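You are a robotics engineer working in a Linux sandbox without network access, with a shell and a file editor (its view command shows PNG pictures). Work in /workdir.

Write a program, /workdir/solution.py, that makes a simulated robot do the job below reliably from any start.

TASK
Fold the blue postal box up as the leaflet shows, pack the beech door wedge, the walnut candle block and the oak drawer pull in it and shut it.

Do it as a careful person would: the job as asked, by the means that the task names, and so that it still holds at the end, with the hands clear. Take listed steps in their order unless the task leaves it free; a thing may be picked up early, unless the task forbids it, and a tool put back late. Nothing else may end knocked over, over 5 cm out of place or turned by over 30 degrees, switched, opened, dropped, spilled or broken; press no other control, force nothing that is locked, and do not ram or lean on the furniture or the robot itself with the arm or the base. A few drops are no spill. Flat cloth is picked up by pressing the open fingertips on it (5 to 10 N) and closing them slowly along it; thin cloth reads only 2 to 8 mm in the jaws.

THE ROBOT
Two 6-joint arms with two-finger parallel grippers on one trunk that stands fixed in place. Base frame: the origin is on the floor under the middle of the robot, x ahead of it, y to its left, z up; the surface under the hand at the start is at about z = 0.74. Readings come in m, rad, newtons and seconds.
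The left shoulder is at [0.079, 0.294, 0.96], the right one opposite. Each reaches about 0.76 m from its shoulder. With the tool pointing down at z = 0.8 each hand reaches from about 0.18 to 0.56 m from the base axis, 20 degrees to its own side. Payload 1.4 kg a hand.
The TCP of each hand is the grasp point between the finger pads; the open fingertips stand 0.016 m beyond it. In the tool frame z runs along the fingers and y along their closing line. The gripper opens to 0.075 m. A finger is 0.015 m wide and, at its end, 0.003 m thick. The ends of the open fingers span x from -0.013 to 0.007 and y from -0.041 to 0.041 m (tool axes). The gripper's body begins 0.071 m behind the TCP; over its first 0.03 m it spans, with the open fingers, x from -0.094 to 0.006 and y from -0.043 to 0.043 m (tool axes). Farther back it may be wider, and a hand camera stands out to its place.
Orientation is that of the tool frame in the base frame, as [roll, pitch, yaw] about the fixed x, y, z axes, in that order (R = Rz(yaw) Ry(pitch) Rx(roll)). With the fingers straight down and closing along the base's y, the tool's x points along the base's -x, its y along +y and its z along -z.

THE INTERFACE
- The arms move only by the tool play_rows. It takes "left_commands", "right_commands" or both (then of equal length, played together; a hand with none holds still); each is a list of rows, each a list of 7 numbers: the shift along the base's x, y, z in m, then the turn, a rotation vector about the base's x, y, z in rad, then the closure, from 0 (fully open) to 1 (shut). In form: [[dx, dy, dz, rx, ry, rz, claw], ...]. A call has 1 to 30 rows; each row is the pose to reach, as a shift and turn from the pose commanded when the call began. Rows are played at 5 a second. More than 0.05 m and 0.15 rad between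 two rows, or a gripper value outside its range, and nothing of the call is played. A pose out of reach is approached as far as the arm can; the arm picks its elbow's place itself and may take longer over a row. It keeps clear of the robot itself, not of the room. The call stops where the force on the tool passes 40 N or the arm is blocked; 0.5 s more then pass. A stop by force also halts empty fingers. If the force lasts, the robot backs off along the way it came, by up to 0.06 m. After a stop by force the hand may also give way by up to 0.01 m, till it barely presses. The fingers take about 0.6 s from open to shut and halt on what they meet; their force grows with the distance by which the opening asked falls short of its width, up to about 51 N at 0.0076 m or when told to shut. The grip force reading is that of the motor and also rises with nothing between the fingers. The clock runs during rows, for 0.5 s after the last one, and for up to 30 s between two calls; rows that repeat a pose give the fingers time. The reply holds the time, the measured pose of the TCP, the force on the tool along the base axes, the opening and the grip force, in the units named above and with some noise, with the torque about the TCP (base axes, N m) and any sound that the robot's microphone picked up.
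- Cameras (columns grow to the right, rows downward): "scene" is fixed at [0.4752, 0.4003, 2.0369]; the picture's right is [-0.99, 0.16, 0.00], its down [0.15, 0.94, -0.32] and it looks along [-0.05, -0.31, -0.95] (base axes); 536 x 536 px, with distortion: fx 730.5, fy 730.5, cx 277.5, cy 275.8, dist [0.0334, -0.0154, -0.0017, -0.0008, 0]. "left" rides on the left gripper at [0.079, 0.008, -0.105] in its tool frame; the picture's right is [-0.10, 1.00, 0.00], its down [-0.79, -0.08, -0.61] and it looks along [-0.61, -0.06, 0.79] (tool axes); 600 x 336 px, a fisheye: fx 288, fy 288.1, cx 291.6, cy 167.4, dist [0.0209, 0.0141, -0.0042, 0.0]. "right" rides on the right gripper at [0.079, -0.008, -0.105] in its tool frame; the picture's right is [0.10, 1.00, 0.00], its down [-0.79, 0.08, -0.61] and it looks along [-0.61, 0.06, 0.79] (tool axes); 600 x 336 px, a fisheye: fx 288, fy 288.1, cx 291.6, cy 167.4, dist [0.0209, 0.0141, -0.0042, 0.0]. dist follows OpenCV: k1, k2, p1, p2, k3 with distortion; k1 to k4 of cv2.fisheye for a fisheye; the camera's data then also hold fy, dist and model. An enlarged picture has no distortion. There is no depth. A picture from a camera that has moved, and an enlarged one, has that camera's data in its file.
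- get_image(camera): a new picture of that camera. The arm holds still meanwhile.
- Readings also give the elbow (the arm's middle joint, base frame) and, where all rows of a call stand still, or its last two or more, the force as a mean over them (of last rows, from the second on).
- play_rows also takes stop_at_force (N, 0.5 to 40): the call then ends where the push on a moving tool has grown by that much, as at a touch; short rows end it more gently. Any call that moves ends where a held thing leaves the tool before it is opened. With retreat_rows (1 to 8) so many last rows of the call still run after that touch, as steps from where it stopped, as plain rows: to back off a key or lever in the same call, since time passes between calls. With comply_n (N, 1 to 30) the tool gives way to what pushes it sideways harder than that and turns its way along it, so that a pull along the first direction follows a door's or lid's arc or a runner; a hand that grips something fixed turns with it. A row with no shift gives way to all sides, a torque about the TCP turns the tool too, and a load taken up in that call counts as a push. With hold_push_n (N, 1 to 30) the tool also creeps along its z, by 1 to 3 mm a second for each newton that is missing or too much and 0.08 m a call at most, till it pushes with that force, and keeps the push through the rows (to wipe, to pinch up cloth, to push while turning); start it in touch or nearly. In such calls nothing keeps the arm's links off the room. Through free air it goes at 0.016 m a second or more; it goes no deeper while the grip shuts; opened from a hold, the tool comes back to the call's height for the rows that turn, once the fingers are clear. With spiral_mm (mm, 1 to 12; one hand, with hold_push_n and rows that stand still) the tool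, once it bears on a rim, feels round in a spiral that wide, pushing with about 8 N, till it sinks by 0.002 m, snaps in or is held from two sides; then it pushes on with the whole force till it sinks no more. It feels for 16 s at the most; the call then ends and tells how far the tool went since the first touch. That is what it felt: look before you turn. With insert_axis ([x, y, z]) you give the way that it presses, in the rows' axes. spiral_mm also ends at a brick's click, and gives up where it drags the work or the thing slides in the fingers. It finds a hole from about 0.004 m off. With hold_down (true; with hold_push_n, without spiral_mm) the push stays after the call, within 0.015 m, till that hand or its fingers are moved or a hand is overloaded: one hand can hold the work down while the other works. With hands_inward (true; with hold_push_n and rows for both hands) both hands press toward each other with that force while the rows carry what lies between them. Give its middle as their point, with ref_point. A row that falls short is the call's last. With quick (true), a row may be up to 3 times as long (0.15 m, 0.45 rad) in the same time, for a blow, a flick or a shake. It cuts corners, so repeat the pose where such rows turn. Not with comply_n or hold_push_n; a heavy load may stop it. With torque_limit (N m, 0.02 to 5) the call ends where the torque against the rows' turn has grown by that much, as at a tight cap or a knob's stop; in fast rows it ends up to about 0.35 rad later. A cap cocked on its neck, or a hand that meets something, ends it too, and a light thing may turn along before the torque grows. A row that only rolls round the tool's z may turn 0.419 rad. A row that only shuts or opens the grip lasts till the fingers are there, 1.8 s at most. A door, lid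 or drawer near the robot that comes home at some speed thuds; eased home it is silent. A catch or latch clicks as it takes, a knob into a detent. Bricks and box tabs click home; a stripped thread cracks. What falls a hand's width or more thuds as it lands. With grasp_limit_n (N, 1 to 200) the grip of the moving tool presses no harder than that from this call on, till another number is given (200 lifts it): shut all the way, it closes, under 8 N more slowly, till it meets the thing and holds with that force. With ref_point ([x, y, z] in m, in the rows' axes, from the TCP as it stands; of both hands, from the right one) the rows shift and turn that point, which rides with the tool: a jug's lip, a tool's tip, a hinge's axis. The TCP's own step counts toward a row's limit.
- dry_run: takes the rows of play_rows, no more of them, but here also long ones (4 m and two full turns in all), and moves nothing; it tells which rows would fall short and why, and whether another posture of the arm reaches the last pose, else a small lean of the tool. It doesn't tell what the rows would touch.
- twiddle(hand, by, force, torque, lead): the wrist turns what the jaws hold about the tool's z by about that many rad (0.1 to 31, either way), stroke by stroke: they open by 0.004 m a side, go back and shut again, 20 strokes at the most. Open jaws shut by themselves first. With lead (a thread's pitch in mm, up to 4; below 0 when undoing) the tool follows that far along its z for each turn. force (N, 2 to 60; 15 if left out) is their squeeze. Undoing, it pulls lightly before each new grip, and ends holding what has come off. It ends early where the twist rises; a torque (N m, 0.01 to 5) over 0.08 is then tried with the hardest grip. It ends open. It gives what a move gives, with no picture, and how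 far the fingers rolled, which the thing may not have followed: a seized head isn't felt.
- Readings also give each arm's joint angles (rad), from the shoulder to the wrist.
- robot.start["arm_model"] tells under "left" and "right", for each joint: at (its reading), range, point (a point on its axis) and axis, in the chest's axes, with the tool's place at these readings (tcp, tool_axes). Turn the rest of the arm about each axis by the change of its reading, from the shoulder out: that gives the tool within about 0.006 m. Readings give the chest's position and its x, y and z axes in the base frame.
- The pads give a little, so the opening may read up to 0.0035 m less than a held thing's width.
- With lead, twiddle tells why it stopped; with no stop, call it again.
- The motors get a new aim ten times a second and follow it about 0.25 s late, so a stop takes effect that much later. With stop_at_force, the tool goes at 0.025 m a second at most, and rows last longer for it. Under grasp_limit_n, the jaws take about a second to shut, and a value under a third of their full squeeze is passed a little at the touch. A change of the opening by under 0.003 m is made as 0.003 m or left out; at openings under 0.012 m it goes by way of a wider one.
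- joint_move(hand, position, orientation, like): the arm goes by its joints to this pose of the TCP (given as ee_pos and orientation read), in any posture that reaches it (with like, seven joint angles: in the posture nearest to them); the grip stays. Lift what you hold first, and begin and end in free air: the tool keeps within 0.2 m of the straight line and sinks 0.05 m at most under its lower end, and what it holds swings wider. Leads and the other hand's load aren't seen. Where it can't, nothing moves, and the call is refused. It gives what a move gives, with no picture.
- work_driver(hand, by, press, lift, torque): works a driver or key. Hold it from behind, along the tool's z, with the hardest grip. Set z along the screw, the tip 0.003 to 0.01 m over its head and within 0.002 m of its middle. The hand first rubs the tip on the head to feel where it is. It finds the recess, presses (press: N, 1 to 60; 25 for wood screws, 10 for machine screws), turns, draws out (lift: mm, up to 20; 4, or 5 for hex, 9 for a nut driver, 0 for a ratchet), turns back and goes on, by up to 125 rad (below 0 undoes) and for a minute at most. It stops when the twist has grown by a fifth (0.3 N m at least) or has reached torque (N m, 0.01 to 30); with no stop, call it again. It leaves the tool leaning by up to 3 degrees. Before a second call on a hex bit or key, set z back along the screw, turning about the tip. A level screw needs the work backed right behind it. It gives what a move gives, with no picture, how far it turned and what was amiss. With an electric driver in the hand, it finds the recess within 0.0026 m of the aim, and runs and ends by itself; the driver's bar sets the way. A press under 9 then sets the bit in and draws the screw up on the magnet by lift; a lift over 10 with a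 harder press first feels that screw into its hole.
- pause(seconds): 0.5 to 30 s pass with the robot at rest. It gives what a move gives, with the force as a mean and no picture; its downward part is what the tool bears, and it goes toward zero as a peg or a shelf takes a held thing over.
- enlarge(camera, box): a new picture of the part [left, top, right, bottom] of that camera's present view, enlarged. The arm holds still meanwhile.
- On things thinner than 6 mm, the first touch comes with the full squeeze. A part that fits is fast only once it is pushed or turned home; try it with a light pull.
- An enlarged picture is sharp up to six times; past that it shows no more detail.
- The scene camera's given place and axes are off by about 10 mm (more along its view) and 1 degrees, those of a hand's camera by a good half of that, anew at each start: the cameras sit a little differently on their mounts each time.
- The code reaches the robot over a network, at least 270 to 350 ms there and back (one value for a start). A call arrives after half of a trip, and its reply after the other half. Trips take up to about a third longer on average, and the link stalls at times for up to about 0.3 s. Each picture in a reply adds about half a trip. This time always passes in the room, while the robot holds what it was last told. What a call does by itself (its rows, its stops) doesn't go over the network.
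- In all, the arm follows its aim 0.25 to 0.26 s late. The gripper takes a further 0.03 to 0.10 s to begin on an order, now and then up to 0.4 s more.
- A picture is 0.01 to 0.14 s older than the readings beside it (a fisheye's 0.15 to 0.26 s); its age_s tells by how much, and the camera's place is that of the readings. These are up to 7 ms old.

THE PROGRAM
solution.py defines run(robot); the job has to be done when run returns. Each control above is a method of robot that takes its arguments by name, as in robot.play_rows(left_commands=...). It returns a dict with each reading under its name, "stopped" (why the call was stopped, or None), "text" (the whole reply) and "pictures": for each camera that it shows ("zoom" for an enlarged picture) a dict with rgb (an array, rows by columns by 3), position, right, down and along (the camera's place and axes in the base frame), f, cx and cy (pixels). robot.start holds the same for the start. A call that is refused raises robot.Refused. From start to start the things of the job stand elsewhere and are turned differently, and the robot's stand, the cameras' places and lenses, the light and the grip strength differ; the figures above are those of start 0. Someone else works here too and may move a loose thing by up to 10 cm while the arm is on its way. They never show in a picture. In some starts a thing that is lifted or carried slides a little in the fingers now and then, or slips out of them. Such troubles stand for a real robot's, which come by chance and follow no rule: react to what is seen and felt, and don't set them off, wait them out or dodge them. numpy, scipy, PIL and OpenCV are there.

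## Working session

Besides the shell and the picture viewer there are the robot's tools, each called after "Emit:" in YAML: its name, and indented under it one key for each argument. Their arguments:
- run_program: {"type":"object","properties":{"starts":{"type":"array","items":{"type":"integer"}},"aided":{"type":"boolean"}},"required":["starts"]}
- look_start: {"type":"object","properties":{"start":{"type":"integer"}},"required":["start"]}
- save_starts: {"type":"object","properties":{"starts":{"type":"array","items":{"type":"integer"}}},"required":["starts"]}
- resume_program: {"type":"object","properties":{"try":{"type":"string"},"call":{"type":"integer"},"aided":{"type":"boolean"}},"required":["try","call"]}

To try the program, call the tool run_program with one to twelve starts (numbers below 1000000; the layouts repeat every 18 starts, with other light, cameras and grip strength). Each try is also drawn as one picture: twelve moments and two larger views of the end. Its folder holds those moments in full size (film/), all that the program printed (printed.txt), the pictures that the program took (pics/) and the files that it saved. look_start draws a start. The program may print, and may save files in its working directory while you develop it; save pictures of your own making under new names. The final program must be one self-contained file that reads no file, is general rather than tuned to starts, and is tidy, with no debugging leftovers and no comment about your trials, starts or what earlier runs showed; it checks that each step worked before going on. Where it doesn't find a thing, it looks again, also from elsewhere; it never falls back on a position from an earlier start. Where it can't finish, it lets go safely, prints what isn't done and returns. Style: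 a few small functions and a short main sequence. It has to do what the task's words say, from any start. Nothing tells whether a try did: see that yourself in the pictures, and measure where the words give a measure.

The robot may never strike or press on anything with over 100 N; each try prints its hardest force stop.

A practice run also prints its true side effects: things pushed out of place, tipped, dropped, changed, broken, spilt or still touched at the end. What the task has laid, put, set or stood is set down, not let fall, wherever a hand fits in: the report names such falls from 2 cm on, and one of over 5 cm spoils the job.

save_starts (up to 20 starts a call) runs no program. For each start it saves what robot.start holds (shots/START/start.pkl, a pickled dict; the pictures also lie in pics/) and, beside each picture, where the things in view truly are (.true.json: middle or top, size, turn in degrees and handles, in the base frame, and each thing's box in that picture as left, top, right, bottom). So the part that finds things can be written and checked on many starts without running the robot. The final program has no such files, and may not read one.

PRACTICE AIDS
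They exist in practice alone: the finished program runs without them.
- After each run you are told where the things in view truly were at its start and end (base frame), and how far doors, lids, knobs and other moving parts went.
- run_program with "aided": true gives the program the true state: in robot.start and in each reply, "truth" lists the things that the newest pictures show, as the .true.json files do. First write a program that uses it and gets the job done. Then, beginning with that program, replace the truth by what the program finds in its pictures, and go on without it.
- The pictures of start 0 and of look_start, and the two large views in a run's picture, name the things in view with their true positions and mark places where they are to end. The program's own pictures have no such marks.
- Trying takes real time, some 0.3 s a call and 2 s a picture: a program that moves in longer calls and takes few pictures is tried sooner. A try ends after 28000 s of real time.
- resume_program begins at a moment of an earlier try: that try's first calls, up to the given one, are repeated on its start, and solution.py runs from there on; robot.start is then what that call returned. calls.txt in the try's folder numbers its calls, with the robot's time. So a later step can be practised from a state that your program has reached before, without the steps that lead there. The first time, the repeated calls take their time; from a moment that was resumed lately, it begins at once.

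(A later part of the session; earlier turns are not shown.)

```bash
cd /workdir; cat src/k_fold.py
```

```text
# ---------------------------------------------------------------- side walls, wings and flap

# For each kind of panel: how far it is bent (degrees), for how long (s), and at what angle it must rest at least.
FOLDS = {"side": (150, 12, 77), "ear": (158, 5, 84), "wing": (165, 5, 92), "flap": (100, 0.5, 42)}


def kind(name):
    return name.strip("+-").split()[-1]


def sprung(angle):
    """Where a crease comes to rest that was bent so far."""
    return 0.57 * (angle - rad(12))


def stays_up(bench, name):
    """Whether a panel rests steeply enough; a little less will do each time that it has been bent again."""
    return bench.box.angles[name] > rad(FOLDS[kind(name)][2] - 3 * max(bench.bends[name] - 1, 0))


def fold_each(bench, names, task_of, fold):
    """Folds panels till they stay up, always the one within the best reach first."""
    for _ in range(3 * len(names)):
        names = [name for name in names if not stays_up(bench, name)]
        if not names:
            return
        tasks = [task_of(bench.box, name) for name in names]
        fold(bench, bench.plan(max(tasks, key=lambda task: bench.plan_at(bench.box.T, task).room)))
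    raise Failed("a panel doesn't stay up")


class Nip:
    """The jaws stand across a crease: the inner finger pins the card, the outer one takes the panel up and over."""

    def __init__(self, name, yaw, pitch, along):
        self.name, self.yaw, self.pitch, self.along = name, yaw, pitch, along

    def stroke(self, box, back, rolls, widths, press=0, lift=0, inward=0, height=0, squeeze=0, speed=0.05):
        """The inner finger stands so far back from the crease, and the hand rolls about its tip."""
        rolls, widths, press, lift, inward, height = np.broadcast_arrays(*map(np.atleast_1d, (rolls, widths, press, lift, inward, height)))
        none = np.zeros(len(rolls))
        R = leaning(self.yaw + none, np.pi + none, rolls) @ about(1, self.pitch)
        points = np.c_[none - back, none + self.along, CARD / 2 + height + corner_drop(R) + 0.002 * np.sin(rolls).clip(0)]
        pushes = np.c_[-inward, none, lift - press, none, -(press + lift) * widths / 2 * np.cos(rolls), none]
        return stroke(box.crease(self.name), R, points, widths, pushes, speed, -X)._replace(widths=widths - squeeze)


def nip_task(box, name):
    middle, aside = (0.225 * box.crease(name)[1, 1], 0.02) if kind(name) == "wing" else (0, 0.04)
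    nips = [Nip(name, yaw, pitch, middle + along) for along in (0, aside, -aside) for yaw in rad([90, -90]) for pitch in rad([0, 15, -15])]
    return Task([Work([n.stroke(box, 0.025, 0, JAW, height=0.055), n.stroke(box, 0.025, rad([0, 30, 15]), [0.07, 0.06, 0.02], 28, 4, 4)],
                      None, None, n.pitch ** 2 / 25, n) for n in nips], [name])


def nip_over(bench, arm, nip, back, roll):
    """Shuts the jaws on a raised panel till it is bent as far as its kind needs, and keeps it so."""
    bend, dwell, _ = FOLDS[kind(nip.name)]
    bend = rad(bend)
    last = max(back * np.cos(roll) + depth(nip.name) * np.cos(bend - roll) + 0.0015, back * np.sin(bend) / np.sin(bend - roll))
    widths = np.linspace(arm.width, min(last, arm.width), 5)[1:]
    rolls = np.interp(widths, [back, back + 0.02], [roll, roll if roll > 0.5 else roll / 2])
    bench.do(arm, nip.stroke(bench.box, back, rolls, widths, 25, inward=3, speed=0.02), grasp_limit_n=15)
    bench.hands.wait(dwell)
    bench.box.angles[nip.name] = sprung(bend)
    bench.bends[nip.name] += 1


def nip_once(bench, arm, nip, dig):
    """Bends a panel a stage further: first by friction at its edge, then from below. The outer finger presses down with dig."""
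    box, r, rest = bench.box, depth(nip.name), bench.box.angles[nip.name]
    flat, tilt = rest < rad(4), rad(-2.5)
    back = min(JAW - r * np.cos(rest) - 0.005, r + 0.004)
    log("NIP", nip.name, round(np.degrees(rest)), 12, 2, "dig", dig, "toward %.2f" % ((box.T @ box.crease(nip.name))[:2, 0] @ unit((arm.tip()[:3, 3] - arm.foot)[:2])), "far %.2f" % np.linalg.norm((arm.tip()[:3, 3] - arm.foot)[:2]), "pitch %.0f" % np.degrees(nip.pitch))
    edge, roll, least = back + r * np.cos(rest), np.arctan2(0.013, back), rest - rad(6)
    bench.expect(nip.name, 2 * rest + rad(8), least, rad(112))
    bench.do(arm, chain(nip.stroke(box, back, tilt, JAW, height=[0.012, 0.005]),
                        nip.stroke(box, back, tilt, [JAW, edge, edge, edge], [3, 6, 14, 21], [-1, -3, -dig, -dig]),
                        nip.stroke(box, back, tilt, edge, 25, -dig * flat, np.linspace(0, 2, 4), squeeze=0.008)),
             grasp_limit_n=12 if flat else 10)
    if rest < rad(45):
        back = np.clip(arm.width + 0.001 - r * np.cos(rest), back - 0.008, back)
        rolls = np.linspace(0, 5.8 * r if flat else rad(30), 4)
        widths = back * np.cos(rolls) + r * np.cos(np.arcsin(np.minimum(np.sin(rest) + back / r * np.sin(rolls), 0.8)))
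        bench.do(arm, nip.stroke(box, back, rolls, widths, 28, [2, 5, 4, 4], 2, squeeze=0.011, speed=0.03))
        roll = rolls[-1]
        if flat and arm.width > widths[-1] - 0.0065:        # the edge didn't slip, which is easier felt than seen
            least = rad(6)
    if rest > rad(32):
        nip_over(bench, arm, nip, back, roll)
    widths = np.minimum(arm.width + np.array([0.005, 0.03, JAW, JAW]), JAW)
    bench.do(arm, chain(nip.stroke(box, back, roll * np.array([1, 1, 0.5, 0]), widths, [24, 15, 10, 2]),
                        nip.stroke(box, back, 0, JAW, height=[0.004, 0.025])))
    bench.look(arm)
    bench.box.angles[nip.name] = max(bench.box.angles[nip.name], least)


def nip_up(bench, plan):
    """Raises a panel with one hand, till it stays up."""
    arm, nip = plan.arm, plan.work.how
    bench.begin(plan)
    rests = [-1, -1, -1, bench.box.angles[nip.name]]
    while rests[-1] > rests[-4] + rad(3) and not stays_up(bench, nip.name):
        nip_once(bench, arm, nip, 6 if rests[-1] < rad(4) and len(rests) % 2 else 3)
        rests.append(bench.box.angles[nip.name])
    bench.hands.line(arm, [raised(arm.tip(arm.goal), 0.045)], grasp_limit_n=200)
    if not stays_up(bench, nip.name):
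        raise Failed("a panel doesn't come up")


# ---------------------------------------------------------------- the ears

class Ear:
    """The jaws stand astride an ear and turn with it about its crease, from the angle first to the angle last."""

    def __init__(self, name, flip, lean, first, last):
        self.name, self.flip, self.lean, self.first, self.last = name, flip, lean, first, last
        self.cost = 0.012 * (last < rad(140)) + 0.016 * (rad(FOLDS["ear"][0]) - last) + 0.005 * np.linalg.norm(lean) + 0.008 * first

    def stroke(self, box, angles, width, height=0.032, slack=0):
        """With slack, the jaws allow for the side wall's leaning out."""
        side = "side" + self.name[-1]
        frame = box.folded({side: np.pi / 2}).crease(self.name)
        out = arc(1, angles) @ frame[:3, :3].T
        yaw = azimuth(arc(self.flip, np.maximum(angles, self.first)) @ frame[:3, :3].T)
        width = width + 0.03 * np.sin(self.first - np.array(angles)).clip(0)
        points = frame[:3, 3] * [1, 1, 0] + (0.039 + 0.005 * self.flip) * out + np.multiply.outer(height + 0 * yaw, Z)
        points += np.multiply.outer(slack * 0.045 * np.cos(box.angles[side]), PANELS[side][2])
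        return Stroke(pose(upright(yaw) @ about(1, -(heading(yaw) @ self.lean)), points), width + 0 * yaw, wrench(0 * points), 0.07)

    def entering(self, box, above):
        return self.stroke(box, [box.angles[self.name]] * 2, 0.044, np.array([above, 0.032]), np.array([1, 0.7]))


def ear_task(box, name):
    side, end = 1 if name[-1] == "+" else -1, 1 if name[0] == "b" else -1
    holds = presses([[u, v, CARD] for u, v in ((-0.03 * side, -0.04 * end), (0, -0.11 * end), (0.05, -0.17), (-0.05, -0.17),
                                               (0.06, 0.18), (-0.06, 0.18), (0.06, 0.27), (-0.06, 0.27))])
    start, until = box.angles[name], rad(FOLDS["ear"][0])
    ears = [Ear(name, flip, lean, first, last) for last in (until, rad(144), rad(110)) if last > min(1.75 * start + 0.3, until - 0.01)
            for first in (0, rad(45)) for flip in (1, -1) for lean in (0 * X, 0.3 * X, -0.3 * X, 0.3 * Y, -0.3 * Y)
            if last < until or lean[1] * end <= 0]      # leant over the crease, a finger would push the side wall out
    return Task([Work([ear.entering(box, 0.075), ear.stroke(box, np.linspace(start, ear.last, 7), 0.004),
                       ear.stroke(box, sprung(ear.last), 0.02, 0.075)], holds, -10 * Z, ear.cost, ear) for ear in ears],
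                [name], [{name: angle} for angle in rad([45, 90, 135])])


def fold_ear(bench, plan):
    arm, ear = plan.arm, plan.work.how
    bench.begin(plan)
    box, start, rest = bench.box, bench.box.angles[ear.name], sprung(ear.last)
    bench.do(arm, ear.entering(box, 0.05))
    bench.expect(ear.name, rest, start - rad(6), rad(112))
    bench.hands.grip(arm, ear.stroke(box, start, 0.0035).widths[0])
    bench.do(arm, ear.stroke(box, np.linspace(start, ear.last, 12), 0.0035))
    bench.hands.wait(FOLDS["ear"][1] * (4 if rad(140) < ear.last < rad(150) else 1))
    bench.bends[ear.name] += ear.last > rad(140)
    bench.do(arm, chain(ear.stroke(box, np.linspace(ear.last, rest, 6), np.linspace(0.0035, 0.016, 6)), ear.stroke(box, rest, 0.02, 0.075)))
    bench.end(plan)


# ---------------------------------------------------------------- raising the front wall

def bend_of(box):
    """How far the inner wall is turned from the front wall."""
    return box.angles["rim"] + box.angles["inner"]


def behind_edge(front, bend, sink):
    """Where a fingertip stands behind the inner wall, so far under its edge, in the frame of the front wall's crease."""
    slope = front + bend
    edge = arc(0.0508, front) + arc(0.0069, front + bend / 2) + arc(0.0491, slope) + arc(CARD / 2, slope - np.pi / 2)
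    return edge - arc(sink, np.maximum(slope, np.pi / 2))


def expect_front(bench, front, rim):
    """Tells the next look at what angles the front wall and its rim are likely to rest, and that it may be otherwise."""
    bench.box = bench.box.folded({"front": front, "rim": rim})
    bench.guesses = [{"front": f, "rim": r} for f in np.arange(0, front + rad(15), rad(2.2)) for r in np.arange(0, rim + rad(28), rad(4))]


class Pad:
    """The pad of the outer finger at the far edge of the front wall's panels, in the frame of that wall's crease."""
    r, lift = 0.1068, 2.6

    def __init__(self, R, along):
        self.R, self.along = R, along * Y

    def stroke(self, box, points, pushes=(0, 0, 0), speed=0.06):
        return stroke(box.crease("front"), self.R, points + self.along + corner_drop(self.R) * Z, 0.04, pushes, speed, X)

    def beside(self, *heights):
        return (self.r + 0.007) * X + np.outer(np.array(heights) - CARD / 2, Z)

    def lifting(self, box, press):
        """Lands beside the flat panels, presses on their edge and takes it up by friction."""
        up = rad([2, 10, 25, 40])
        pushes = arc(-np.array([press, 10, 8, 5]), 0.9 * up) + arc(self.lift * np.array([0.3, 0.8, 1, 1]), 0.9 * up + np.pi / 2)
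        return [self.stroke(box, self.beside(0.015, 0.004, 0, 0), np.outer([0, 0, -3, -4], Z), 0.05),
                self.stroke(box, self.beside(0, 0, 0) - 0.007 * X, [[-4, 0, -3], [-0.8 * press, 0, -3], [-press, 0, -2]], 0.02),
                self.stroke(box, arc(self.r - 0.003, up) - CARD / 2 * Z, pushes, 0.04), self.stroke(box, self.beside(0.04))]

    def entering(self, box):
        """Gets under the raised edge."""
        under = behind_edge(box.angles["front"], bend_of(box), 0.012).clip(0)
        return self.stroke(box, under + [[0.009, 0, 0.03], [0.009, 0, 0.002], [0.009, 0, 0], 0 * X], np.outer([0, 0, 0, -3], X), 0.05)


def way(*rows):
    """Points and pushes from rows of x and z in mm, and of the push along them in N."""
    rows = np.insert(np.reshape(rows, (-1, 2, 2)), 1, 0, axis=2)
    return rows[:, 0] / 1e3, rows[:, 1]


# The pad creases the rim while the wall is low, out of the ears' way, and then takes the wall up by its ridge.
CREASING = way((84, 49, -6, -2), (64, 56, -4, -1.5), (50, 56, -3.7, -1.5), (43, 54, -3.7, -1.5), (40, 53, -3.7, -1.5))
UNDER_RIDGE = way((94, 46, 0, 0), (94, 4, 0, 0), (88, 0, 0, -1), (60, -1, -3, -2), (52, -1, -6, -1.5))
RAISING = way((50, 8, -6, 1.5), (43, 19, -6, 1), (32, 29, -6, 0), (18, 36, -5, 0), (18, 36, -5, 0))
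LEAVING = way((66, 30, 0, 0), (74, 125, 0, 0))


def front_task(box):
    frame, works = box.crease("front"), []
    for along in (0, 0.018, -0.018):
        holds = presses(apply(frame, [[-back, along + aside, CARD / 2] for back in (0.085, 0.11) for aside in (0, 0.018, -0.018)]))
        for yaw in (np.pi / 2, -np.pi / 2):
            for pitch in rad([0, 15, -15]):
                pad = Pad(leaning(yaw, 0, rad(5)) @ about(1, pitch), along)
                strokes = [pad.stroke(box, pad.beside(0.05)), pad.lifting(box, 11)[2], pad.stroke(box, *RAISING), pad.stroke(box, *LEAVING)]
                works.append(Work(strokes, holds, 6.6 * frame[:3, 0] - 20 * Z, abs(pitch) / 140, pad))
    return Task(works, family("front"), [{"front": front, "rim": rad(50)} for front in rad([45, 75])])


def break_front(bench, arm, pad):
    """Breaks the front wall's creases, so that a fingertip fits under the far edge."""
    for press in (7, 10, 5, 12, 8, None):
        if bench.box.angles["front"] + bend_of(bench.box) / 2 > rad(7):
            return
        if not press:
            raise Failed("the front wall doesn't come up")
        expect_front(bench, rad(8), rad(12))
        log("   TRY", press)
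        for s in pad.lifting(bench.box, press):
            bench.do(arm, s, hold=20)
        bench.look(arm)


def crease_rim(bench, arm, pad):
    offset = np.zeros(3)
    bench.do(arm, pad.entering(bench.box), hold=HOLD)
    for point, push in zip(*CREASING):
        bench.do(arm, pad.stroke(bench.box, point + offset, push), hold=HOLD)
        offset += 0.6 * (point - bench.place(arm, "front", 1)) * [1, 0, 1]


def raise_front(bench):
    """Creases the front wall's rim, and bends the wall up till it stays well off the table."""
    if bench.box.angles["front"] > rad(20):
        return
    plan = bench.plan(front_task(bench.box))
    arm, pad = plan.arm, plan.work.how
    bench.begin(plan)
    break_front(bench, arm, pad)
    if bend_of(bench.box) < rad(36):
        crease_rim(bench, arm, pad)
    expect_front(bench, rad(32), rad(48))
    for part in (UNDER_RIDGE, RAISING, LEAVING):
        bench.do(arm, pad.stroke(bench.box, *part), hold=20)
    bench.end(plan)
    if bench.box.angles["front"] < rad(20):
        raise Failed("the front wall doesn't stay up")


# ---------------------------------------------------------------- rolling the inner wall over the ears

ROLLED = {name: rad(angle) for name, angle in (("front", 90), ("rim", 81), ("inner", 98), ("side+", 89), ("side-", 89),
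                                               ("front ear+", 90), ("front ear-", 90))}
OFFSETS = np.array([[-0.018, 0, -0.028], [0.025, 0, 0.015]])       # how far a hand that lags may be aimed off its way


def rolling_front(bends):
    """At what angle the front wall stands while a finger holds the inner wall turned so far."""
    return np.interp(bends, rad([50, 60, 74, 88, 102]), rad([55, 67, 76, 83, 86]))


def rolling_finger(bends):
    """Where that finger is."""
    sink = np.interp(bends, rad([115, 145]), [0.014, 0.012])
    return behind_edge(rolling_front(bends), bends, sink) + np.outer(np.interp(bends, rad([60, 120]), [0.003, 0]), X)


class Roller:
    """The outer finger raises the front wall and backs it, and the inner one rolls its top over the ears."""

    def __init__(self, R, anew):
        self.R, self.lean = R, rad(26) * anew       # anew: the top is bent right over from an earlier try

    def stroke(self, box, points, widths, pushes=(0, 0, 0), speed=0.06, side=0 * X, lean=0.0):
        return stroke(box.crease("front"), about(1, lean) @ self.R, np.array(points) + corner_drop(self.R) * Z, widths, pushes, speed, side)

    def raising(self, box):
        """Comes down behind the wall, and takes it up by its ridge."""
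        fronts = np.linspace(box.angles["front"], np.pi / 2, 6)
        points = (arc(0.0508, fronts) + 0.002 * X - np.outer(np.interp(fronts, rad([30, 60]), [0.018, 0.013]), Z)).clip(0)
        behind = max(points[0, 0], behind_edge(fronts[0], bend_of(box), 0)[0, 0]) + 0.014
        pushes = np.outer(np.interp(fronts, rad([45, 80]), [6, 4]), -X)
        return self.stroke(box, np.vstack([[behind, 0, 0.11], [behind, 0, points[0, 2]], points]), JAW, np.vstack([0 * X, 0 * X, pushes]), 0.05, X)

    def freeing(self, box):
        return self.stroke(box, [[0.046, 0, 0.037], [0.052, 0, 0.115]], JAW, speed=0.08, side=X)

    def entering(self, box):
        """The inner finger comes down behind the inner wall; over one that is bent right over, it is lifted instead."""
        if self.lean:
            return self.stroke(box, [[0.002, 0, 0.036]] * 2, [JAW, 0.046], -4 * X, side=X, lean=self.lean)
        return self.stroke(box, behind_edge(box.angles["front"], bend_of(box), 0.014) + [[0.017, 0, 0.036], [0.017, 0, 0.002]], 0.05, side=-X)

    def rolling(self, box, bend, height, offset=0):
        """From the given height of the inner finger on; the outer one closes in only once it is below the wall's top."""
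        lean = np.clip((height - 0.036) / 0.04, 0, self.lean)
        point = rolling_finger(bend)
        push = arc(np.interp(bend, rad([50, 85]), [1, 5]), rolling_front(bend) + bend + np.pi / 2)
        width = (0.0055 - point[0, 0]) / np.cos(lean) if height - 0.04 * lean < 0.043 else 0.05
        return self.stroke(box, point + offset, width, np.minimum(push, [2, 0, 9]), side=-X, lean=lean)

    def pinching(self, box, heights, press=0):
        return self.stroke(box, np.outer(heights, Z) - 0.0035 * X, 0, -press * Z, 0.03)

    def leaving(self, box):
        return self.stroke(box, np.outer([0.01, 0.015, 0.02, 0.09], Z), [0.03, 0.05, 0.07, 0.07], speed=0.08)

    def pressing(self, box, along, force):
        top = np.array([-0.006, along, 0.054])
        return self.stroke(box, top + np.outer([0.012, 0, 0, 0, 0, 0.012], Z), 0.003, np.outer([0, 2, force, force, 0, 0], -Z))


def roll_task(box):
    holds = presses([[u, v, CARD] for v in (0.05, 0.11, 0.18, 0.26) for u in (0, 0.02, -0.02)])
    rollers = [Roller(upright(yaw) @ about(1, pitch), bend_of(box) > rad(78)) for yaw in (np.pi / 2, -np.pi / 2) for pitch in rad([0, 15, -15, 30, -30])]
    return Task([Work([roller.raising(box), roller.entering(box.folded({"front": rad(52)})),
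                       *(roller.rolling(box, bend, 0.04) for bend in rad([90, 160])), roller.leaving(box)],
                      holds, np.array([0, -4.2, -HOLD]), abs(roller.R[2, 0]) / 140, roller) for roller in rollers],
                family("front") + ["front ear+", "front ear-"], [{"front": a, "rim": b, "inner": 0} for a, b in rad([[45, 45], [90, 50], [90, 100]])])


def doubt_front(bench):
    """Tells the next look that the front wall may be rolled in, or have sprung open."""
    bench.guesses = [ROLLED] + [{"front": f, "rim": b, "inner": b} for f in rad(np.arange(24, 76, 3)) for b in rad(np.arange(0, 61, 4))]


def right_front(bench, arm, roller):
    """Bends the front wall upright, so that it stays half way up."""
    box = bench.box
    bench.do(arm, roller.raising(box), hold=HOLD)
    expect_front(bench, rad(48), box.angles["rim"])
    bench.hands.wait(1)
    bench.do(arm, roller.freeing(box), hold=HOLD)
    bench.look(arm)
    if bench.box.angles["front"] < rad(35):
        raise Failed("the front wall doesn't stay up")


def roll_down(bench, arm, roller):
    """Turns the inner wall down in steps, each from where the finger has got to; tells whether it got there."""
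    bends, offset = rad(np.arange(181)), np.zeros(3)
    for _ in range(14):
        place = bench.place(arm, "front", -1) * [1, 0, 1]
        bend = bends[np.linalg.norm(rolling_finger(bends) - place, axis=1).argmin()]
        log("   BEND", round(np.degrees(rolling_front(bend))), round(np.degrees(bend)), "place", np.round(place * 1e3)[::2], "offset", np.round(offset * 1e3)[::2])
        if bend > rad(142):
            return True
        aim = min(bend + rad(15 if rad(68) < bend < rad(115) else 25), rad(154))
        bench.do(arm, roller.rolling(bench.box, aim, place[2], offset), hold=HOLD)
        offset += 0.5 * (rolling_finger(aim)[0] - bench.place(arm, "front", -1)) * [1, 0, 1]
        offset.clip(*OFFSETS, offset)
    return False


def pinch_upright(bench, arm, roller):
    """Pinches the inner wall upright, and lets it go so gently that its tabs drop into the mouths of their slots."""
    box, aim, offset = bench.box, np.array([-0.012, 0, 0.012]), np.zeros(3)
    for _ in range(3):
        bench.do(arm, roller.stroke(box, aim + offset, 0.03, -3 * Z), hold=HOLD)
        if bench.place(arm, "front")[2] < aim[2] + 0.005:
            break
        offset += (aim - bench.place(arm, "front")) * Z
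    bench.hands.wait(2)
    bench.hands.grip(arm, 0)
    bench.do(arm, roller.pinching(box, offset[2] + np.array([0.012, 0.018, 0.018]), -4), hold=10)
    bench.hands.grip(arm, 0, grasp_limit_n=9)
    bench.do(arm, roller.pinching(box, offset[2] + np.array([0.018, 0.007, 0.007]), 5), hold=10)
    for limit in (6, 4, 2.5, 1):
        bench.hands.grip(arm, 0, grasp_limit_n=limit)
        bench.hands.wait(1)
        log("   LIMIT", limit, "w%.1f" % (arm.width * 1e3), tr())
    bench.hands.grip(arm, 0.016, grasp_limit_n=200)


def roll_over(bench, arm, roller):
    """Turns the inner wall down over the ears."""
    if roller.lean:
        bench.do(arm, roller.raising(bench.box), hold=HOLD)
    elif bench.box.angles["front"] < rad(44):
        right_front(bench, arm, roller)
    box = bench.box
    bench.do(arm, roller.entering(box), hold=HOLD)
    if roll_down(bench, arm, roller):
        pinch_upright(bench, arm, roller)
    bench.do(arm, roller.leaving(box), hold=10)
    bench.box = box.folded({name: ROLLED[name] for name in ("front", "rim", "inner")})
    doubt_front(bench)
    bench.look(arm)


def roll_front(bench):
    """Rolls the front wall's top over the ears, and presses on it till both tabs have clicked home."""
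    plan = bench.plan(roll_task(bench.box))
    arm, roller = plan.arm, plan.work.how
    bench.begin(plan)
    if bench.box.angles["front"] < rad(80):
        roll_over(bench, arm, roller)
        bench.hands.clicks *= bench.box.angles["front"] > rad(80)
    for along, force in ((0, 16), (0.045, 24), (-0.045, 24), (0, 30)):
        if bench.hands.clicks < 2 and bench.box.angles["front"] > rad(80):
            with suppress(Failed):
                bench.do(arm, roller.pressing(bench.box, along, force), hold=10)
    bench.end(plan)
    if bench.hands.clicks < 2 or bench.box.angles["front"] < rad(80):
        doubt_front(bench)
        raise Failed("the inner wall's tabs don't click home")
    bench.locked = ROLLED
```

```bash
cd /workdir; cat src/i_bench.py src/e_see.py
```

```text
# ---------------------------------------------------------------- the bench

HOME = np.array([0.4, 0.0])      # where the middle of the blank is best worked on


def grown(block, by):
    return block[0], block[1] - by, block[2] + by


def item_block(name, T):
    return T, SIZES[name] * np.array([-0.5, -0.5, 0]), SIZES[name] * np.array([0.5, 0.5, 1])


class Bench:
    """The hands, and what is known of the things before them."""

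    def __init__(self, robot):
        self.hands = Hands(robot)
        self.scene = np.eye(4)           # takes the scene camera's given pose to its true one
        self.box, self.guesses = Box(flat_pose(*TABLE_MIDDLE)), []      # guesses: angles that the next look may find
        self.locked = {}                 # angles of the creases that the folded walls hold fast
        self.bends = Counter()           # how often each panel was bent all the way
        self.items, self.packed = {}, {}                                # poses on the table, and in the box
        self.leaflet, self.table, self.mirrors = [], None, [1, -1]
        self.margin = 0.03               # round all things, for as long as the arms' errors aren't known
        self.rng, self.whim = np.random.default_rng(0), 0.001           # whim: how much chance has to say in a plan

    def things(self, but=None):
        blocks = self.leaflet + [item_block(name, T) for name, T in self.items.items() if name != but]
        return [CHEST, COLUMN] + [grown(block, self.margin) for block in blocks]

    def contents(self):
        return [item_block(name, self.box.T @ T) for name, T in self.packed.items()]

    def scene_view(self, points=None, doubt=(0.003, 0.001)):
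        """The scene camera's view, enlarged round some points if they are given."""
        picture = self.hands.robot.start["pictures"]["scene"]
        size = np.array(picture["rgb"].shape[1::-1])
        if points is None:
            picture = self.hands.picture("scene")
        else:
            pixels = project(picture, self.scene @ camera_pose(picture), points)
            half = np.clip(np.ptp(pixels, axis=0).max() / 2 + 12, 45, size.min() / 2)
            middle = np.clip((pixels.min(0) + pixels.max(0)) / 2, half, size - half)
            picture = self.hands.enlarged(np.r_[middle - half, middle + half])
        return View(picture, self.scene @ camera_pose(picture), doubt)

    def hand_view(self, arm):
        self.hands.restate(arm)
        return View(self.hands.picture(arm.side), arm.camera(), (0.0007, 0.003))

    def expect(self, name, likely, low, high):
        """Tells the next look at what angle a crease is likely to rest, and between which ones for sure."""
        self.box.angles[name] = likely
        self.guesses = [{name: angle} for angle in np.arange(max(low, 0), high, 0.002 / min(depth(name) * len(family(name)), 0.12))]

    def look(self, arm=None):
        """Finds the box's place and angles anew, above all as a hand in free air sees them; gives how far it has moved."""
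        views = [self.hand_view(arm)] if arm else []
        views.append(self.scene_view(apply(self.box.T, self.box.corners())))
        box, share = track(views, self.box, self.guesses, self.locked)
        if share < 0.45:
            views.append(self.scene_view())
            rough = find_box(views, self.box, place_of(self.box.T), [0.15, 0.15, rad(48)])
            box, share = max([(box, share)] + [track(views, rough, self.guesses, self.locked) for _ in [rough] if rough], key=lambda found: found[1])
        if share < 0.2:
            raise Failed("the box isn't to be seen")
        moved = np.abs(apply(inv(self.box.T) @ box.T, self.box.corners()) - self.box.corners()).max()
        self.box, self.guesses = box, []
        return moved

    def travel(self, poses, widths=None):
        """Takes hands through free air to poses, or to joint angles."""
        goals = {arm: arm.solve(T)[0] if np.ndim(T) == 2 else T for arm, T in poses.items()}
        self.hands.swing(route(self.hands.arms, goals, widths or {}, self.things(), self.box.blocks(), self.rng), widths)

    def stand_by(self):
        self.travel({arm: standby(arm) for arm in self.hands.arms})

    def let_go(self):
        """Takes both hands back from whatever they touch, and out of the way."""
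        for arm in self.hands.arms:
            if arm.tip()[2, 3] < TABLE + 0.12:
                self.hands.grip(arm, arm.width + 0.012, grasp_limit_n=200)
                with suppress(Failed):
                    self.hands.withdraw(arm, HOVER)
        self.stand_by()

    def plan_at(self, T, task):
        """The best plan for a task with the box standing at T."""
        return choose(self.hands.arms, Box(T, self.box.angles), self.things(), self.table, task)

    def free_ways(self, starts, ends, slack=0.001):
        """Whether the box can slide in a straight line from each of some places (x, y, yaw) to the other."""
        edges = apply(flat_pose(*np.linspace(starts, ends, 9).T), self.box.edges())
        clear = np.array([gaps((edges, 0.01), [grown(block, -0.01 * (X + Y))]).min(-1) for block in self.things()])
        return (clear >= np.minimum(clear[..., :1], [0] + [0.015] * 7 + [0.025]) - slack).all((0, -1))

    def places(self):
        """Where the box can slide to, what speaks against each place, and the first stop on the way there."""
        here = place_of(self.box.T)
        spots = np.r_[HOME, here[2]] + grid([0.14, 0.27, rad(72)], [0.02, 0.03, rad(12)])
        spots = spots[inside(self.table, apply(flat_pose(*spots.T), self.box.corners(["floor"]))).min(-1) > 0]
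        spots = spots[gaps((apply(flat_pose(*spots.T), self.box.corners()), 0), self.things()).min(-1) > 0.015]
        direct = self.free_ways(here, spots)
        stops, ways = spots.copy(), np.where(direct, np.linalg.norm((spots - here) * [1, 1, 0.2], axis=1), np.inf)
        for k in self.rng.permutation(np.flatnonzero(direct))[:12]:
            onward = 0.15 + ways[k] + np.linalg.norm((spots - spots[k]) * [1, 1, 0.2], axis=1)
            better = np.flatnonzero(onward < ways)
            better = better[self.free_ways(spots[k], spots[better])]
            stops[better], ways[better] = spots[k], onward[better]
        T, stops, ways = (values[ways < np.inf] for values in (flat_pose(*spots.T), flat_pose(*stops.T), ways))
        astray = np.linalg.norm(apply(T, [0.04 * Y])[:, 0, :2] - HOME, axis=1) + 0.2 * np.abs(T[:, 0, 1])
        return T, 0.025 * (ways + astray - astray.min(initial=1)), stops

    def better_place(self, task, room, enough):
        """Where the box is worth sliding next for a task that has so much room now, or None."""
        places, costs, stops = self.places()
        best = min(room + 0.003, enough) - 0.02 * (room < 0), None
        hope = np.minimum(hopes(self.hands.arms, places, self.table, task.works), 0.014) - costs
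        for k in np.argsort(-hope)[:50]:
            if hope[k] < best[0] + 0.002:
                break
            there = self.plan_at(places[k], task).room
            if there > room + 0.002 and min(there, 0.014) - costs[k] > best[0]:
                best = min(there, 0.014) - costs[k], stops[k]
        return best[1]

    def plan(self, task):
        """The best plan for a task, if need be after the box is slid to a better place."""
        task = task._replace(works=[work._replace(cost=work.cost + self.rng.uniform(0, self.whim)) for work in task.works])
        plan = self.plan_at(self.box.T, task)
        for enough in np.minimum(task.enough, [1, 0.001, 0.001, 0.001]):
            log("plan", task.moving[:1], plan.room, describe(plan))
            if plan.room >= enough or (place := self.better_place(task, plan.room, enough)) is None:
                break
            slide(self, place)
            plan = self.plan_at(self.box.T, task)
        if plan.room < -0.006:
            raise Failed("the hands have no room")
        return plan

    def begin(self, plan, gap=0):
        """Brings the working hand to its start, and has the other one press the card down or keep away."""
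        arm, other, first = plan.arm, self.hands.other(plan.arm), plan.work.strokes[0]
        aside = standby(other) if plan.hold is None else backed(self.box.T @ plan.hold, HOVER)
        self.travel({arm: self.box.T @ first.poses[0], other: aside}, {arm: first.widths[0], other: gap})
        if self.look(arm) > 0.03:
            raise Failed("the box has been moved")
        if plan.hold is not None:
            down = self.box.T @ plan.hold
            self.hands.line(other, [raised(backed(down, 0.004), 0.005), down, down, down], 0.06, push=np.outer([0, -1, -5, -10], Z))

    def do(self, arm, s, **options):
        """Makes a stroke; one that ends in free air is taken to its end even after a stop."""
        poses = self.box.T @ s.poses
        reply = self.hands.line(arm, poses, s.speed, s.widths, wrench(s.pushes, self.box.T[:3, :3]), **options)
        if reply["stopped"] and not s.pushes[-1].any():
            self.hands.line(arm, [arm.tip(), poses[-1]], s.speed, s.widths[-1], **options)

    def do_both(self, strokes):
        """Takes both hands at once to the ends of their strokes."""
        self.hands.together({arm: (self.box.T @ s.poses[-1], s.widths[-1], wrench(s.pushes[-1], self.box.T[:3, :3]))
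                             for arm, s in strokes.items()})

    def place(self, arm, name, side=0):
        """Where a hand's fingertips are in the frame of a crease: their middle, or the inner (-1) or outer (1) one."""
        T = inv(self.box.T @ self.box.crease(name)) @ arm.tip()
        return T[:3, 3] + side * T[:3, 1] * np.sign(T[0, 1]) * arm.width / 2 - corner_drop(T[:3, :3]) * Z

    def end(self, plan):
        """Has the holding hand let go, and looks at what has come of the work."""
        if plan.hold is not None:
            self.hands.withdraw(self.hands.other(plan.arm), HOVER)
        self.look(plan.arm)


def box_grips(bench):
    """Ways to take the box along, by a wall or by pressing on its floor: the fingertips' pose, opening and push."""
    box, grips = bench.box, []
    turns = [upright(yaw) @ about(1, pitch) for yaw in (np.pi / 2, -np.pi / 2) for pitch in rad([0, 25, -25])]
    for wall in ("side+", "side-"):
        if box.angles[wall] > rad(70):
            grips += [(box.crease(wall) @ pose(R, arc(0.033, box.angles[wall], along)[0]), 0.028, 0, wall)
                      for R in turns for along in (0, 0.04, -0.04)]
    if not grips:
        grips = [(pose(about(2, yaw) @ R, [u, v, CARD + corner_drop(R)]), 0.06, 13, "floor")
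                 for R in turns for yaw in rad([0, 45, 90, 135]) for u, v in ((0, 0), (0.04, 0), (-0.04, 0), (0, 0.04))]
    return [(T, width, press) for T, width, press, held in grips
            if gaps(hand_balls(width, box.T @ T), box.blocks(set(PANELS) - {held}) + bench.contents()).min() > 0.001]


def slide(bench, goal):
    """Slides the box to another place, unless a look shows that something has got in the way."""
    def way():
        return inv(bench.box.T) @ between(bench.box.T, goal, np.linspace(0, 1, 7))
    review(bench)
    here, works = place_of(bench.box.T), []
    if not bench.free_ways(here, here + wrap(place_of(goal) - here), 0.005):
        return
    for grip, width, press in box_grips(bench):
        poses = np.array([raised(grip, 0.05), *(way() @ grip), raised(way()[-1] @ grip, 0.05)])
        works.append(Work([Stroke(poses, np.full(9, width), wrench(np.outer([0] + [-press] * 7 + [0], Z)), 0.08)],
                          None, None, 0.002 * abs(grip[2, 0]), (grip, width, press)))
    plan = bench.plan(Task(works, NAMES, enough=-1))
    hands, arm, (grip, width, press) = bench.hands, plan.arm, plan.work.how
    bench.begin(plan)
    poses = bench.box.T @ way() @ grip
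    hands.line(arm, [raised(poses[0], 0.005), poses[0], poses[0]], 0.07, push=np.outer([0, 0.2, 1], -press * Z))
    if not press:
        hands.grip(arm, 0, grasp_limit_n=15)
    bench.box.T = goal
    hands.line(arm, poses, 0.07, push=press * (0.25 * unit(poses[-1, :3, 3] - poses[0, :3, 3] + 0.01 * Z) - Z))
    hands.grip(arm, width, grasp_limit_n=200)
    hands.withdraw(arm, 0.05)
    bench.look(arm)


# ---------------------------------------------------------------- finding things on the table

TABLE_MIDDLE, TABLE_SPAN = np.array([0.52, 0, 0]), np.array([0.42, 0.66, np.pi])


def grid(span, step):
    return np.stack(np.meshgrid(*[d * np.arange(-round(s / d), round(s / d) + 1) for s, d in zip(span, step)]), -1).reshape(-1, 3)


def search(score, places, step, rounds=4, keep=6):
    """The place (x, y, yaw) with the best score, sought on ever finer grids round the best of some places."""
    for k in range(1, rounds + 2):
        scores = np.concatenate([score(flat_pose(*part.T)) for part in np.array_split(places, len(places) // 4000 + 1)])
        best = places[np.argsort(-scores)[:keep]]
        places = np.unique((best[:, None] + grid(np.ones(3), np.ones(3)) * step / 2 ** k).reshape(-1, 3).round(5), axis=0)
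    return flat_pose(*best[0]), scores.max()


def place_of(T):
    return np.r_[T[:2, 3], azimuth(T[:3, 0])]


def find_box(views, box, middle=TABLE_MIDDLE, span=TABLE_SPAN):
    """Where a box folded like this one covers the most blue and the least wood."""
    flat = np.stack(np.meshgrid(np.arange(-0.13, 0.14, 0.026), np.arange(-0.18, 0.33, 0.025), 0), -1).reshape(-1, 3)
    points = np.vstack([apply(inv(box.T) @ T, flat[(flat[:, :2] @ sides[:, :2].T < sides[:, 2]).all(1)])
                        for T, sides in zip(box.frames(), BOUNDS)])

    def score(T):
        return sum(np.nansum(view.read(view.card, apply(T, points)), -1) for view in views) / len(points)
    step = np.array([0.03, 0.03, rad(12)])
    T, share = search(score, middle + grid(span, step), step)
    return Box(T, box.angles) if share > 0.2 else None


LEAFLET_FACE = pose(about(0, -rad(30)))
DRAWINGS = np.array([[x, 0, z] for z in (0.14, 0.225) for x in (-0.152, -0.051, 0.051, 0.152)] + [[-0.101, 0, 0.05], [0.101, 0, 0.05]])


def find_leaflet(view):
    """The block that the leaflet's stand fills, if it is found by the bluish drawings on its face."""
    drawings = apply(LEAFLET_FACE, DRAWINGS)
    paper = apply(LEAFLET_FACE, DRAWINGS[:, None] + [[-0.04, 0, 0.038], [0.04, 0, 0.038], [-0.048, 0, -0.035], [0.048, 0, -0.035]])
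    hue = blurred(view.hue, 0.008 / view.grain(flat_pose(*TABLE_MIDDLE)[:3, 3]))

    def score(T):
        around = view.read(hue, apply(T, paper.reshape(-1, 3))).reshape(len(T), -1, 4)
        stands_out = view.read(hue, apply(T, drawings)) - np.sort(around, -1)[..., 2]
        return np.nansum(stands_out.clip(-0.05, [0.12] * 8 + [0.4] * 2), -1)
    step = np.array([0.025, 0.025, rad(8)])
    places = TABLE_MIDDLE + grid(TABLE_SPAN + [0.06, 0.1, 0], step) + 0.15 * X
    facing = ((view.T[:3, 3] - flat_pose(*places.T)[:, :3, 3]) * (flat_pose(*places.T) @ LEAFLET_FACE)[:, :3, 1]).sum(1) < 0
    T, match = search(score, places[facing], step, keep=20)
    log("leaflet", place_of(T), match)
< truncated lines 275-280 >


def item_corners(name):
    corners = CUBE * SIZES[name]
    if name == "beech":
        corners[[5, 7], 2] = 0.005
    if name == "oak":
        corners[::2, 2] = 0.013
    return corners


def item_match(view, name, T):
    """How well an item's outline at poses T parts its colour from the ground: 1 at the best."""
    corners = apply(T, item_corners(name))
    a, b = corners[:, CUBE_EDGES[:, 0]], corners[:, CUBE_EDGES[:, 1]]
    across = np.cross(a - view.T[:3, 3], b - view.T[:3, 3])
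    sides = across @ np.swapaxes(corners - view.T[:3, 3], 1, 2)
    outward = (sides.max(-1) < 1e-9) * 1.0 - (sides.min(-1) > -1e-9)
    length = np.linalg.norm(across, axis=-1) * np.abs(outward)
    order = np.argsort(-length)[:, :7, None]
    a, b, across = (np.take_along_axis(v, order, 1)[:, :, None] for v in (a, b, unit(across) * outward[..., None]))
    points = a + (b - a) * np.linspace(0.12, 0.88, 5)[:, None]
    across = across * np.maximum(1.3 * view.grain(points), 0.0015)[..., None]
    image = view.brown if name == "walnut" else view.yellow
    inner, outer = view.read(image, points - across), view.read(image, points + across).clip(0)
    step = np.tanh(4 * (inner - outer) / (np.abs(inner) + outer + 0.03))
    length = np.take_along_axis(length, order[..., 0], 1)
    return (np.nan_to_num(step).mean(-1) * length).sum(-1) / (np.where(np.isnan(step), 0.3, 1).mean(-1) * length).sum(-1)


def past_walls(view, box, point):
    """The view, with the colours of wood left out where it shows the grey robot, or panels of the box that stand before a point."""
    grey = cv2.morphologyEx(np.uint8(np.abs(view.hue) < 0.07), cv2.MORPH_OPEN, np.ones((5, 5)))
    hidden = cv2.dilate(grey, np.ones((3, 3)))
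    for k, T in enumerate(box.frames()):
        if np.prod(apply(inv(T), [point + 0.014 * Z, view.T[:3, 3]])[:, 2]) < 0:
            cv2.fillConvexPoly(hidden, np.int32(hull(project(view.picture, view.T, apply(T, EDGES[OWNERS == k, :3])))), 1)
    view.yellow[hidden > 0] = view.brown[hidden > 0] = np.nan
    return view


def fit_item(views, name, middle, span, taken=(), trust=0):
    """The pose within a span of some place, and off the blocks taken, at which an item matches the views best, and its match in each.

    A pose far from that place must match better by trust."""
    def score(T):
        moved = np.linalg.norm(apply(T, item_corners(name)) - apply(flat_pose(*middle), item_corners(name)), axis=-1).mean(-1)
        return sum(item_match(view, name, T) for view in views) - trust * np.tanh(moved / 0.012) ** 2
    step = np.array([0.006, 0.006, rad(12)])
    places = middle + grid(np.minimum(span, [1, 1, np.pi / {"beech": 1, "oak": 2, "walnut": 4}[name]]), step)
    T, _ = search(score, places[gaps((flat_pose(*places.T)[:, :3, 3], 0), taken) > 0.008], step, 3, 20)
    return T, [item_match(view, name, T[None])[0] for view in views]


def like_wood(name, lighter, redder, yellower):
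    """How like an item's wood a colour is that differs so much from the bench round it, in logarithms."""
    if name == "walnut":
        return ramp(lighter, -0.25, -0.5) * ramp(redder, 0, 0.08)
    if name == "oak":
        return ramp(lighter, -0.9, -0.5) * ramp(yellower, 0.2, 0.35)
    return ramp(lighter, 0.08, 0.25) * ramp(yellower - 0.4 * redder, 0, 0.06) * ramp(yellower + 0.5 * redder, 0.42, 0.3)


def from_above(view, height):
    """Points of a level plane over the table, their lightness, redness and yellowness, and which have the bench's colour."""
    x, y = np.meshgrid(*[np.arange(m - s, m + s, 0.004) for m, s in zip(TABLE_MIDDLE[:2], TABLE_SPAN + 0.06)])
    top = np.stack([x, y, TABLE + height + 0 * x], -1)
    r, g, b = (np.log(np.nan_to_num(view.read(colour, top)) + 2) for colour in view.colours)
    bench = (np.abs(r - g - 0.18) < 0.12) & (np.abs(g - b - 0.21) < 0.13) & (np.abs(r - 2 * g + b + 0.02) < 0.1)
    return top, np.stack([g, r - g, g - b], -1), np.float32(bench & (g > np.median(np.r_[g[bench], 5]) - 0.45))


def hull(points):
    return cv2.convexHull(np.float32(points[:, :2]))[:, 0].astype(float)


def inside(polygon, points):
    """How far points lie inside a convex polygon."""
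    inward = unit(np.roll(polygon, -1, 0) - polygon)[:, ::-1] * [-1, 1]
    return (points[..., :2] @ inward.T - (polygon * inward).sum(1)).min(-1)


def find_table(view, known):
    """The outline of the table round some points that are known to be on it."""
    top, _, bench = from_above(view, 0)
    within = inside(hull(known), top)
    broad = (blurred(bench, 2.5) > 0.85) & (within > -0.13)
    labels = cv2.connectedComponents(np.uint8(broad | (within > 0)))[1]
    return cv2.approxPolyDP(np.float32(hull(top[labels == labels.flat[within.argmax()]])), 0.004, True)[:, 0].astype(float)


def spot_item(view, name, taken):
    """The pose of an item on the bench, off the blocks taken, or None."""
    top, tones, bench = from_above(view, 0.02)
    share = blurred(bench, 12)
    ground = blurred(tones * bench[..., None], 12) / (share[..., None] + 1e-6)
    alike = like_wood(name, *cv2.split(tones - ground)) * (tones[..., 1] + tones[..., 2] > 0.2)
    likely = (blurred(alike, 3) - 1.6 * blurred(alike, 14)) * ramp(share, 0.15, 0.45) * (gaps((top, 0), taken) > 0.012)
    found = []
    for _ in range(3):
        spot, strength = top[np.unravel_index(likely.argmax(), likely.shape)], likely.max()
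        likely[np.linalg.norm(top - spot, axis=-1) < 0.07] = 0
        T, (match,) = fit_item([view], name, spot * [1, 1, 0], [0.024, 0.024, np.pi])
        found.append((strength * match, T))
    log("item", name, np.round([f[0] for f in found], 2))
    score, T = max(found, key=lambda f: f[0])
    return T if score > 0.1 else None


# ---------------------------------------------------------------- following the box

def outline(view, box, names):
    """Points of these panels' edges where a view should show blue card end: their places, the way out, their panels."""
    frames = box.frames()
    eye = apply(inv(frames), view.T[None, :3, 3])[:, 0]
    face = CARD * (eye[:, 2] > CARD / 2)
    picked = np.isin(OWNERS, [NAMES.index(name) for name in names])
    edges, owners = EDGES[picked], OWNERS[picked]
    T = frames[owners]
    points = apply(T, np.c_[edges[:, :2], face[owners]][:, None])[:, 0]
    outward = (T[:, :3, :3] @ edges[:, 3:6, None])[..., 0]
    across = view.across(points, np.cross(T[:, :3, 2], outward), outward)
    grain, sight = view.grain(points), view.T[:3, 3] - points

    def card_behind(aside):
        """How far behind each point the line of sight a little beside it first meets card."""
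        rays = apply(inv(frames), points + aside * grain[:, None] * across) - eye[:, None]
        share = (face - eye[:, 2])[:, None] / (rays[..., 2] + 1e-12)
        met = (((eye[:, None] + share[..., None] * rays)[..., :2] @ np.swapaxes(BOUNDS[..., :2], 1, 2)) < BOUNDS[:, None, :, 2]).all(-1)
        return (np.where(met & (share > 0), share, np.inf).min(0) - 1) * np.linalg.norm(sight, axis=1)
    inner, outer = card_behind(-2.5), card_behind(2.5)
    strip = edges[:, 6] * CARD * (outward * unit(sight)).sum(1) / grain
    clear = (inner > -0.008) & np.isfinite(inner) & (np.isinf(outer) | (outer > 0.008) & (strip > 2))
    clear &= np.isfinite(view.read(view.hue, points))
    return points[clear], across[clear] * grain[clear, None], owners[clear]


def blue_ends(view, points, across, reach):
    """How many pixels beyond each point the blue ends; nan where it doesn't within reach."""
    steps = np.arange(-reach - 3, reach + 3.01, 0.5)
    pixels = project(view.picture, view.T, points[:, None] + across[:, None] * steps[:, None])
    blue, hue = sample(view.blue, pixels), sample(view.hue, pixels)
    before, fall, after = (blue[:, k:k - 12] - blue[:, k + 4:k - 8] for k in (3, 4, 5))
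    ends = (hue[:, 1:-11] > 0.14) & (np.minimum(hue[:, 9:-3], hue[:, 11:-1]) < -0.02) & (fall > 6) & (fall >= before) & (fall > after)
    offsets = np.where(ends, steps[6:-6] + 0.25 * (before - after) / np.minimum(before - 2 * fall + after, -1e-6), np.inf)
    nearest = offsets[np.arange(len(points)), np.abs(offsets).argmin(1)]
    return np.where(np.isfinite(nearest), nearest, np.nan)


def fit_box(views, box, spread, reaches, names=NAMES):
    """Moves the box (x, y, yaw), its creases and the cameras, each by about its spread, till edges and pictures agree.

    Gives the box, the views, the covariance of all these figures, and each edge point's panel and misfit."""
    spread = np.r_[spread, np.repeat([view.doubt for view in views], 3)]
    x, seen, now = np.zeros(len(spread)), [copy(view) for view in views], box
    for reach in reaches:
        creases = np.array([now.T @ now.crease(name) for name in NAMES[1:]])
        rows, offsets, panels = [], [], []
        for k, view in enumerate(seen):
            points, across, owners = outline(view, now, names)
            pull, cameras = across / (across ** 2).sum(1, keepdims=True), np.zeros((len(points), len(views), 6))
            cameras[:, k] = -np.c_[pull, np.cross(points - view.T[:3, 3], pull)]
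            folds = -(np.cross(points[:, None] - creases[:, :3, 3], pull[:, None]) * creases[:, :3, 1]).sum(-1) * MOVES[owners]
            rows.append(np.c_[pull[:, :2], np.cross(points - now.T[:3, 3], pull)[:, 2], folds, cameras.reshape(-1, 6 * len(views))])
            offsets.append(blue_ends(view, points, across, reach))
            panels.append(owners)
        rows, offsets = np.vstack(rows), np.concatenate(offsets)
        misfit = offsets
        for _ in range(5):
            weights = np.nan_to_num(1 / (1 + (4 * misfit / reach) ** 2)) / max(1, reach / 3) ** 2
            doubt = inv((rows.T * weights) @ rows + np.diag(spread ** -2.0))
            change = doubt @ ((rows.T * weights) @ np.nan_to_num(offsets) - x / spread ** 2)
            misfit = offsets - rows @ change
        x += change
        now = Box(flat_pose(*place_of(box.T) + x[:3]), {name: box.angles[name] + by for name, by in zip(NAMES[1:], x[3:])})
        for view, first, by in zip(seen, views, x[2 + len(NAMES):].reshape(-1, 6)):
            view.T = pose(turn(by[3:]) @ first.T[:3, :3], first.T[:3, 3] + by[:3])
    return now, seen, doubt, np.concatenate(panels), misfit


def sight_blank(view, blank):
    """The true pose of a camera that sees the flat blank, and the root of its certainty; None if nothing fits."""
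    rough = find_box([view], blank, place_of(blank.T), [0.06, 0.06, rad(12)])
    if rough is None:
        return None
    _, (seen,), doubt, _, misfit = fit_box([view], rough, np.full(2 + len(NAMES), 1e-6), (24, 16, 10, 6, 4, 3, 2))
    log("sight", len(misfit), (np.abs(misfit) < 1).sum(), np.nanmedian(np.abs(misfit)))
    if (np.abs(misfit) < 1).sum() < 50 or np.nanmedian(np.abs(misfit)) > 0.4:
        return None
    axes = np.kron(np.eye(2), seen.T[:3, :3])
    doubt = axes.T @ doubt[-6:, -6:] @ axes * 0.5 + np.diag(np.repeat([0.0005, 0.002], 3) ** 2)
    return blank.T @ inv(rough.T) @ seen.T, np.linalg.cholesky(inv(doubt)).T


def edge_match(views, box, names):
    """How many points of these panels' edges the views bear out, less some for those they speak against."""
    total, picked = 0, np.isin(OWNERS, [NAMES.index(name) for name in names])
    edges = apply(box.frames()[OWNERS[picked]], EDGES[picked, None, :3])
    for view in views:
        total -= 0.5 * np.nansum(view.read(view.bare, edges))
        points, across, _ = outline(view, box, names)
        inner, outer = (view.read(view.card, points + side * across) for side in (-4, 3))
        off = blue_ends(view, points, across, 3)
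        total += np.where(np.isnan(off), -0.4 * ((inner < -0.5) | (outer > 0.5)), 1 - (off / 4) ** 2).sum()
    return total


def track(views, box, guesses, locked):
    """The box as the views show it, and the share of its edges that fit; guesses tell at what other angles it may be."""
    unsure = {name for guess in guesses for name in guess}
    moving = {name for crease in unsure for name in family(crease)}
    loose = {name for name in NAMES if abs(box.angles[name]) > 0.08 and name not in locked} | unsure
    spread = np.r_[0.015, 0.015, 0.08, [rad(4 if name in loose else 0.7) for name in NAMES[1:]]]
    now, seen = fit_box(views, box.folded(locked), np.r_[spread[:3], spread[3:] / 3], (24, 14, 8, 5), set(NAMES) - moving)[:2]
    now = now.folded(max(guesses, default={}, key=lambda guess: edge_match(seen, now.folded(guess), moving)
                         - 2 * sum(abs(guess[name] - box.angles[name]) for name in guess)))
    now, _, _, _, misfit = fit_box(views, now, spread, (8, 5, 3, 2))
    return now.folded({name: max(angle, 0) for name, angle in now.angles.items()}), (np.abs(misfit) < 1.5).sum() / (len(misfit) + 30)


# ---------------------------------------------------------------- measuring the arms

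FINGER_ENDS = np.array([[0.0055, -0.039, -0.002], [0.0055, 0.039, -0.002]])


def fingertip_pixels(arm, pictures):
    """The open fingers' grey ends, which stay put while blue card and wood move behind them."""
    colour = np.percentile([np.abs(p["rgb"][..., 2] - p["rgb"][..., 0].astype(float)) for p in pictures], 70, axis=0)
    ends = []
    for x, y in project(pictures[0], arm.mount, FINGER_ENDS).astype(int):
        patch = cv2.resize(colour[y - 30:y + 40, x - 35:x + 35], None, fx=4, fy=4, interpolation=cv2.INTER_CUBIC)
        _, labels, stats, _ = cv2.connectedComponentsWithStats(np.uint8(patch < np.percentile(patch, 60) / 2))
        rows, columns = np.nonzero(labels == 1 + stats[1:, 4].argmax())
        top = rows < rows.min() + 6
        ends.append([x - 35 + (columns[top].mean() + 0.5) / 4 - 0.5, y - 30 + rows.min() / 4 - 0.5])
    return np.array(ends)


def fit_arms(tours, blank):
    """The blank's pose and the arms' errors with which all their views of it agree, and the mean misfit."""
    def misfit(x):
        seen_from = inv(flat_pose(*x[:3]))
        out = [x[3:], (x[:3] - blank) / [0.04, 0.04, 0.05]]
        for (arm, (sights, picture, pixels)), error in zip(tours.items(), x[3:].reshape(-1, 6, 6) * ARM_SPREAD):
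            q, way, seen, root = (np.array(column) for column in zip(*sights))
            mount = arm.mount @ small_pose(error[2])
            off = inv(seen) @ seen_from @ arm.tip(q, way, error) @ mount
            out.append((root @ np.c_[off[:, :3, 3], turn_of(off[:, :3, :3])][..., None]).ravel())
            out.append((project(picture, mount, FINGER_ENDS) - pixels).ravel() / 0.4)
        return np.concatenate(out)
    x, scale = np.r_[blank, np.zeros(36 * len(tours))], np.r_[0.01, 0.01, 0.02, np.ones(36 * len(tours))]
    for loss in ("soft_l1", "cauchy"):
        fit = least_squares(misfit, x, loss=loss, f_scale=2.5, max_nfev=20, x_scale=scale)
        x = fit.x
    log("fit", fit.cost, len(fit.fun), fit.x[:3], np.abs(fit.fun).max(), np.flatnonzero(np.abs(fit.fun) > 4))
    return flat_pose(*fit.x[:3]), fit.x[3:].reshape(-1, 6, 6) * ARM_SPREAD, fit.cost / len(fit.fun)
```

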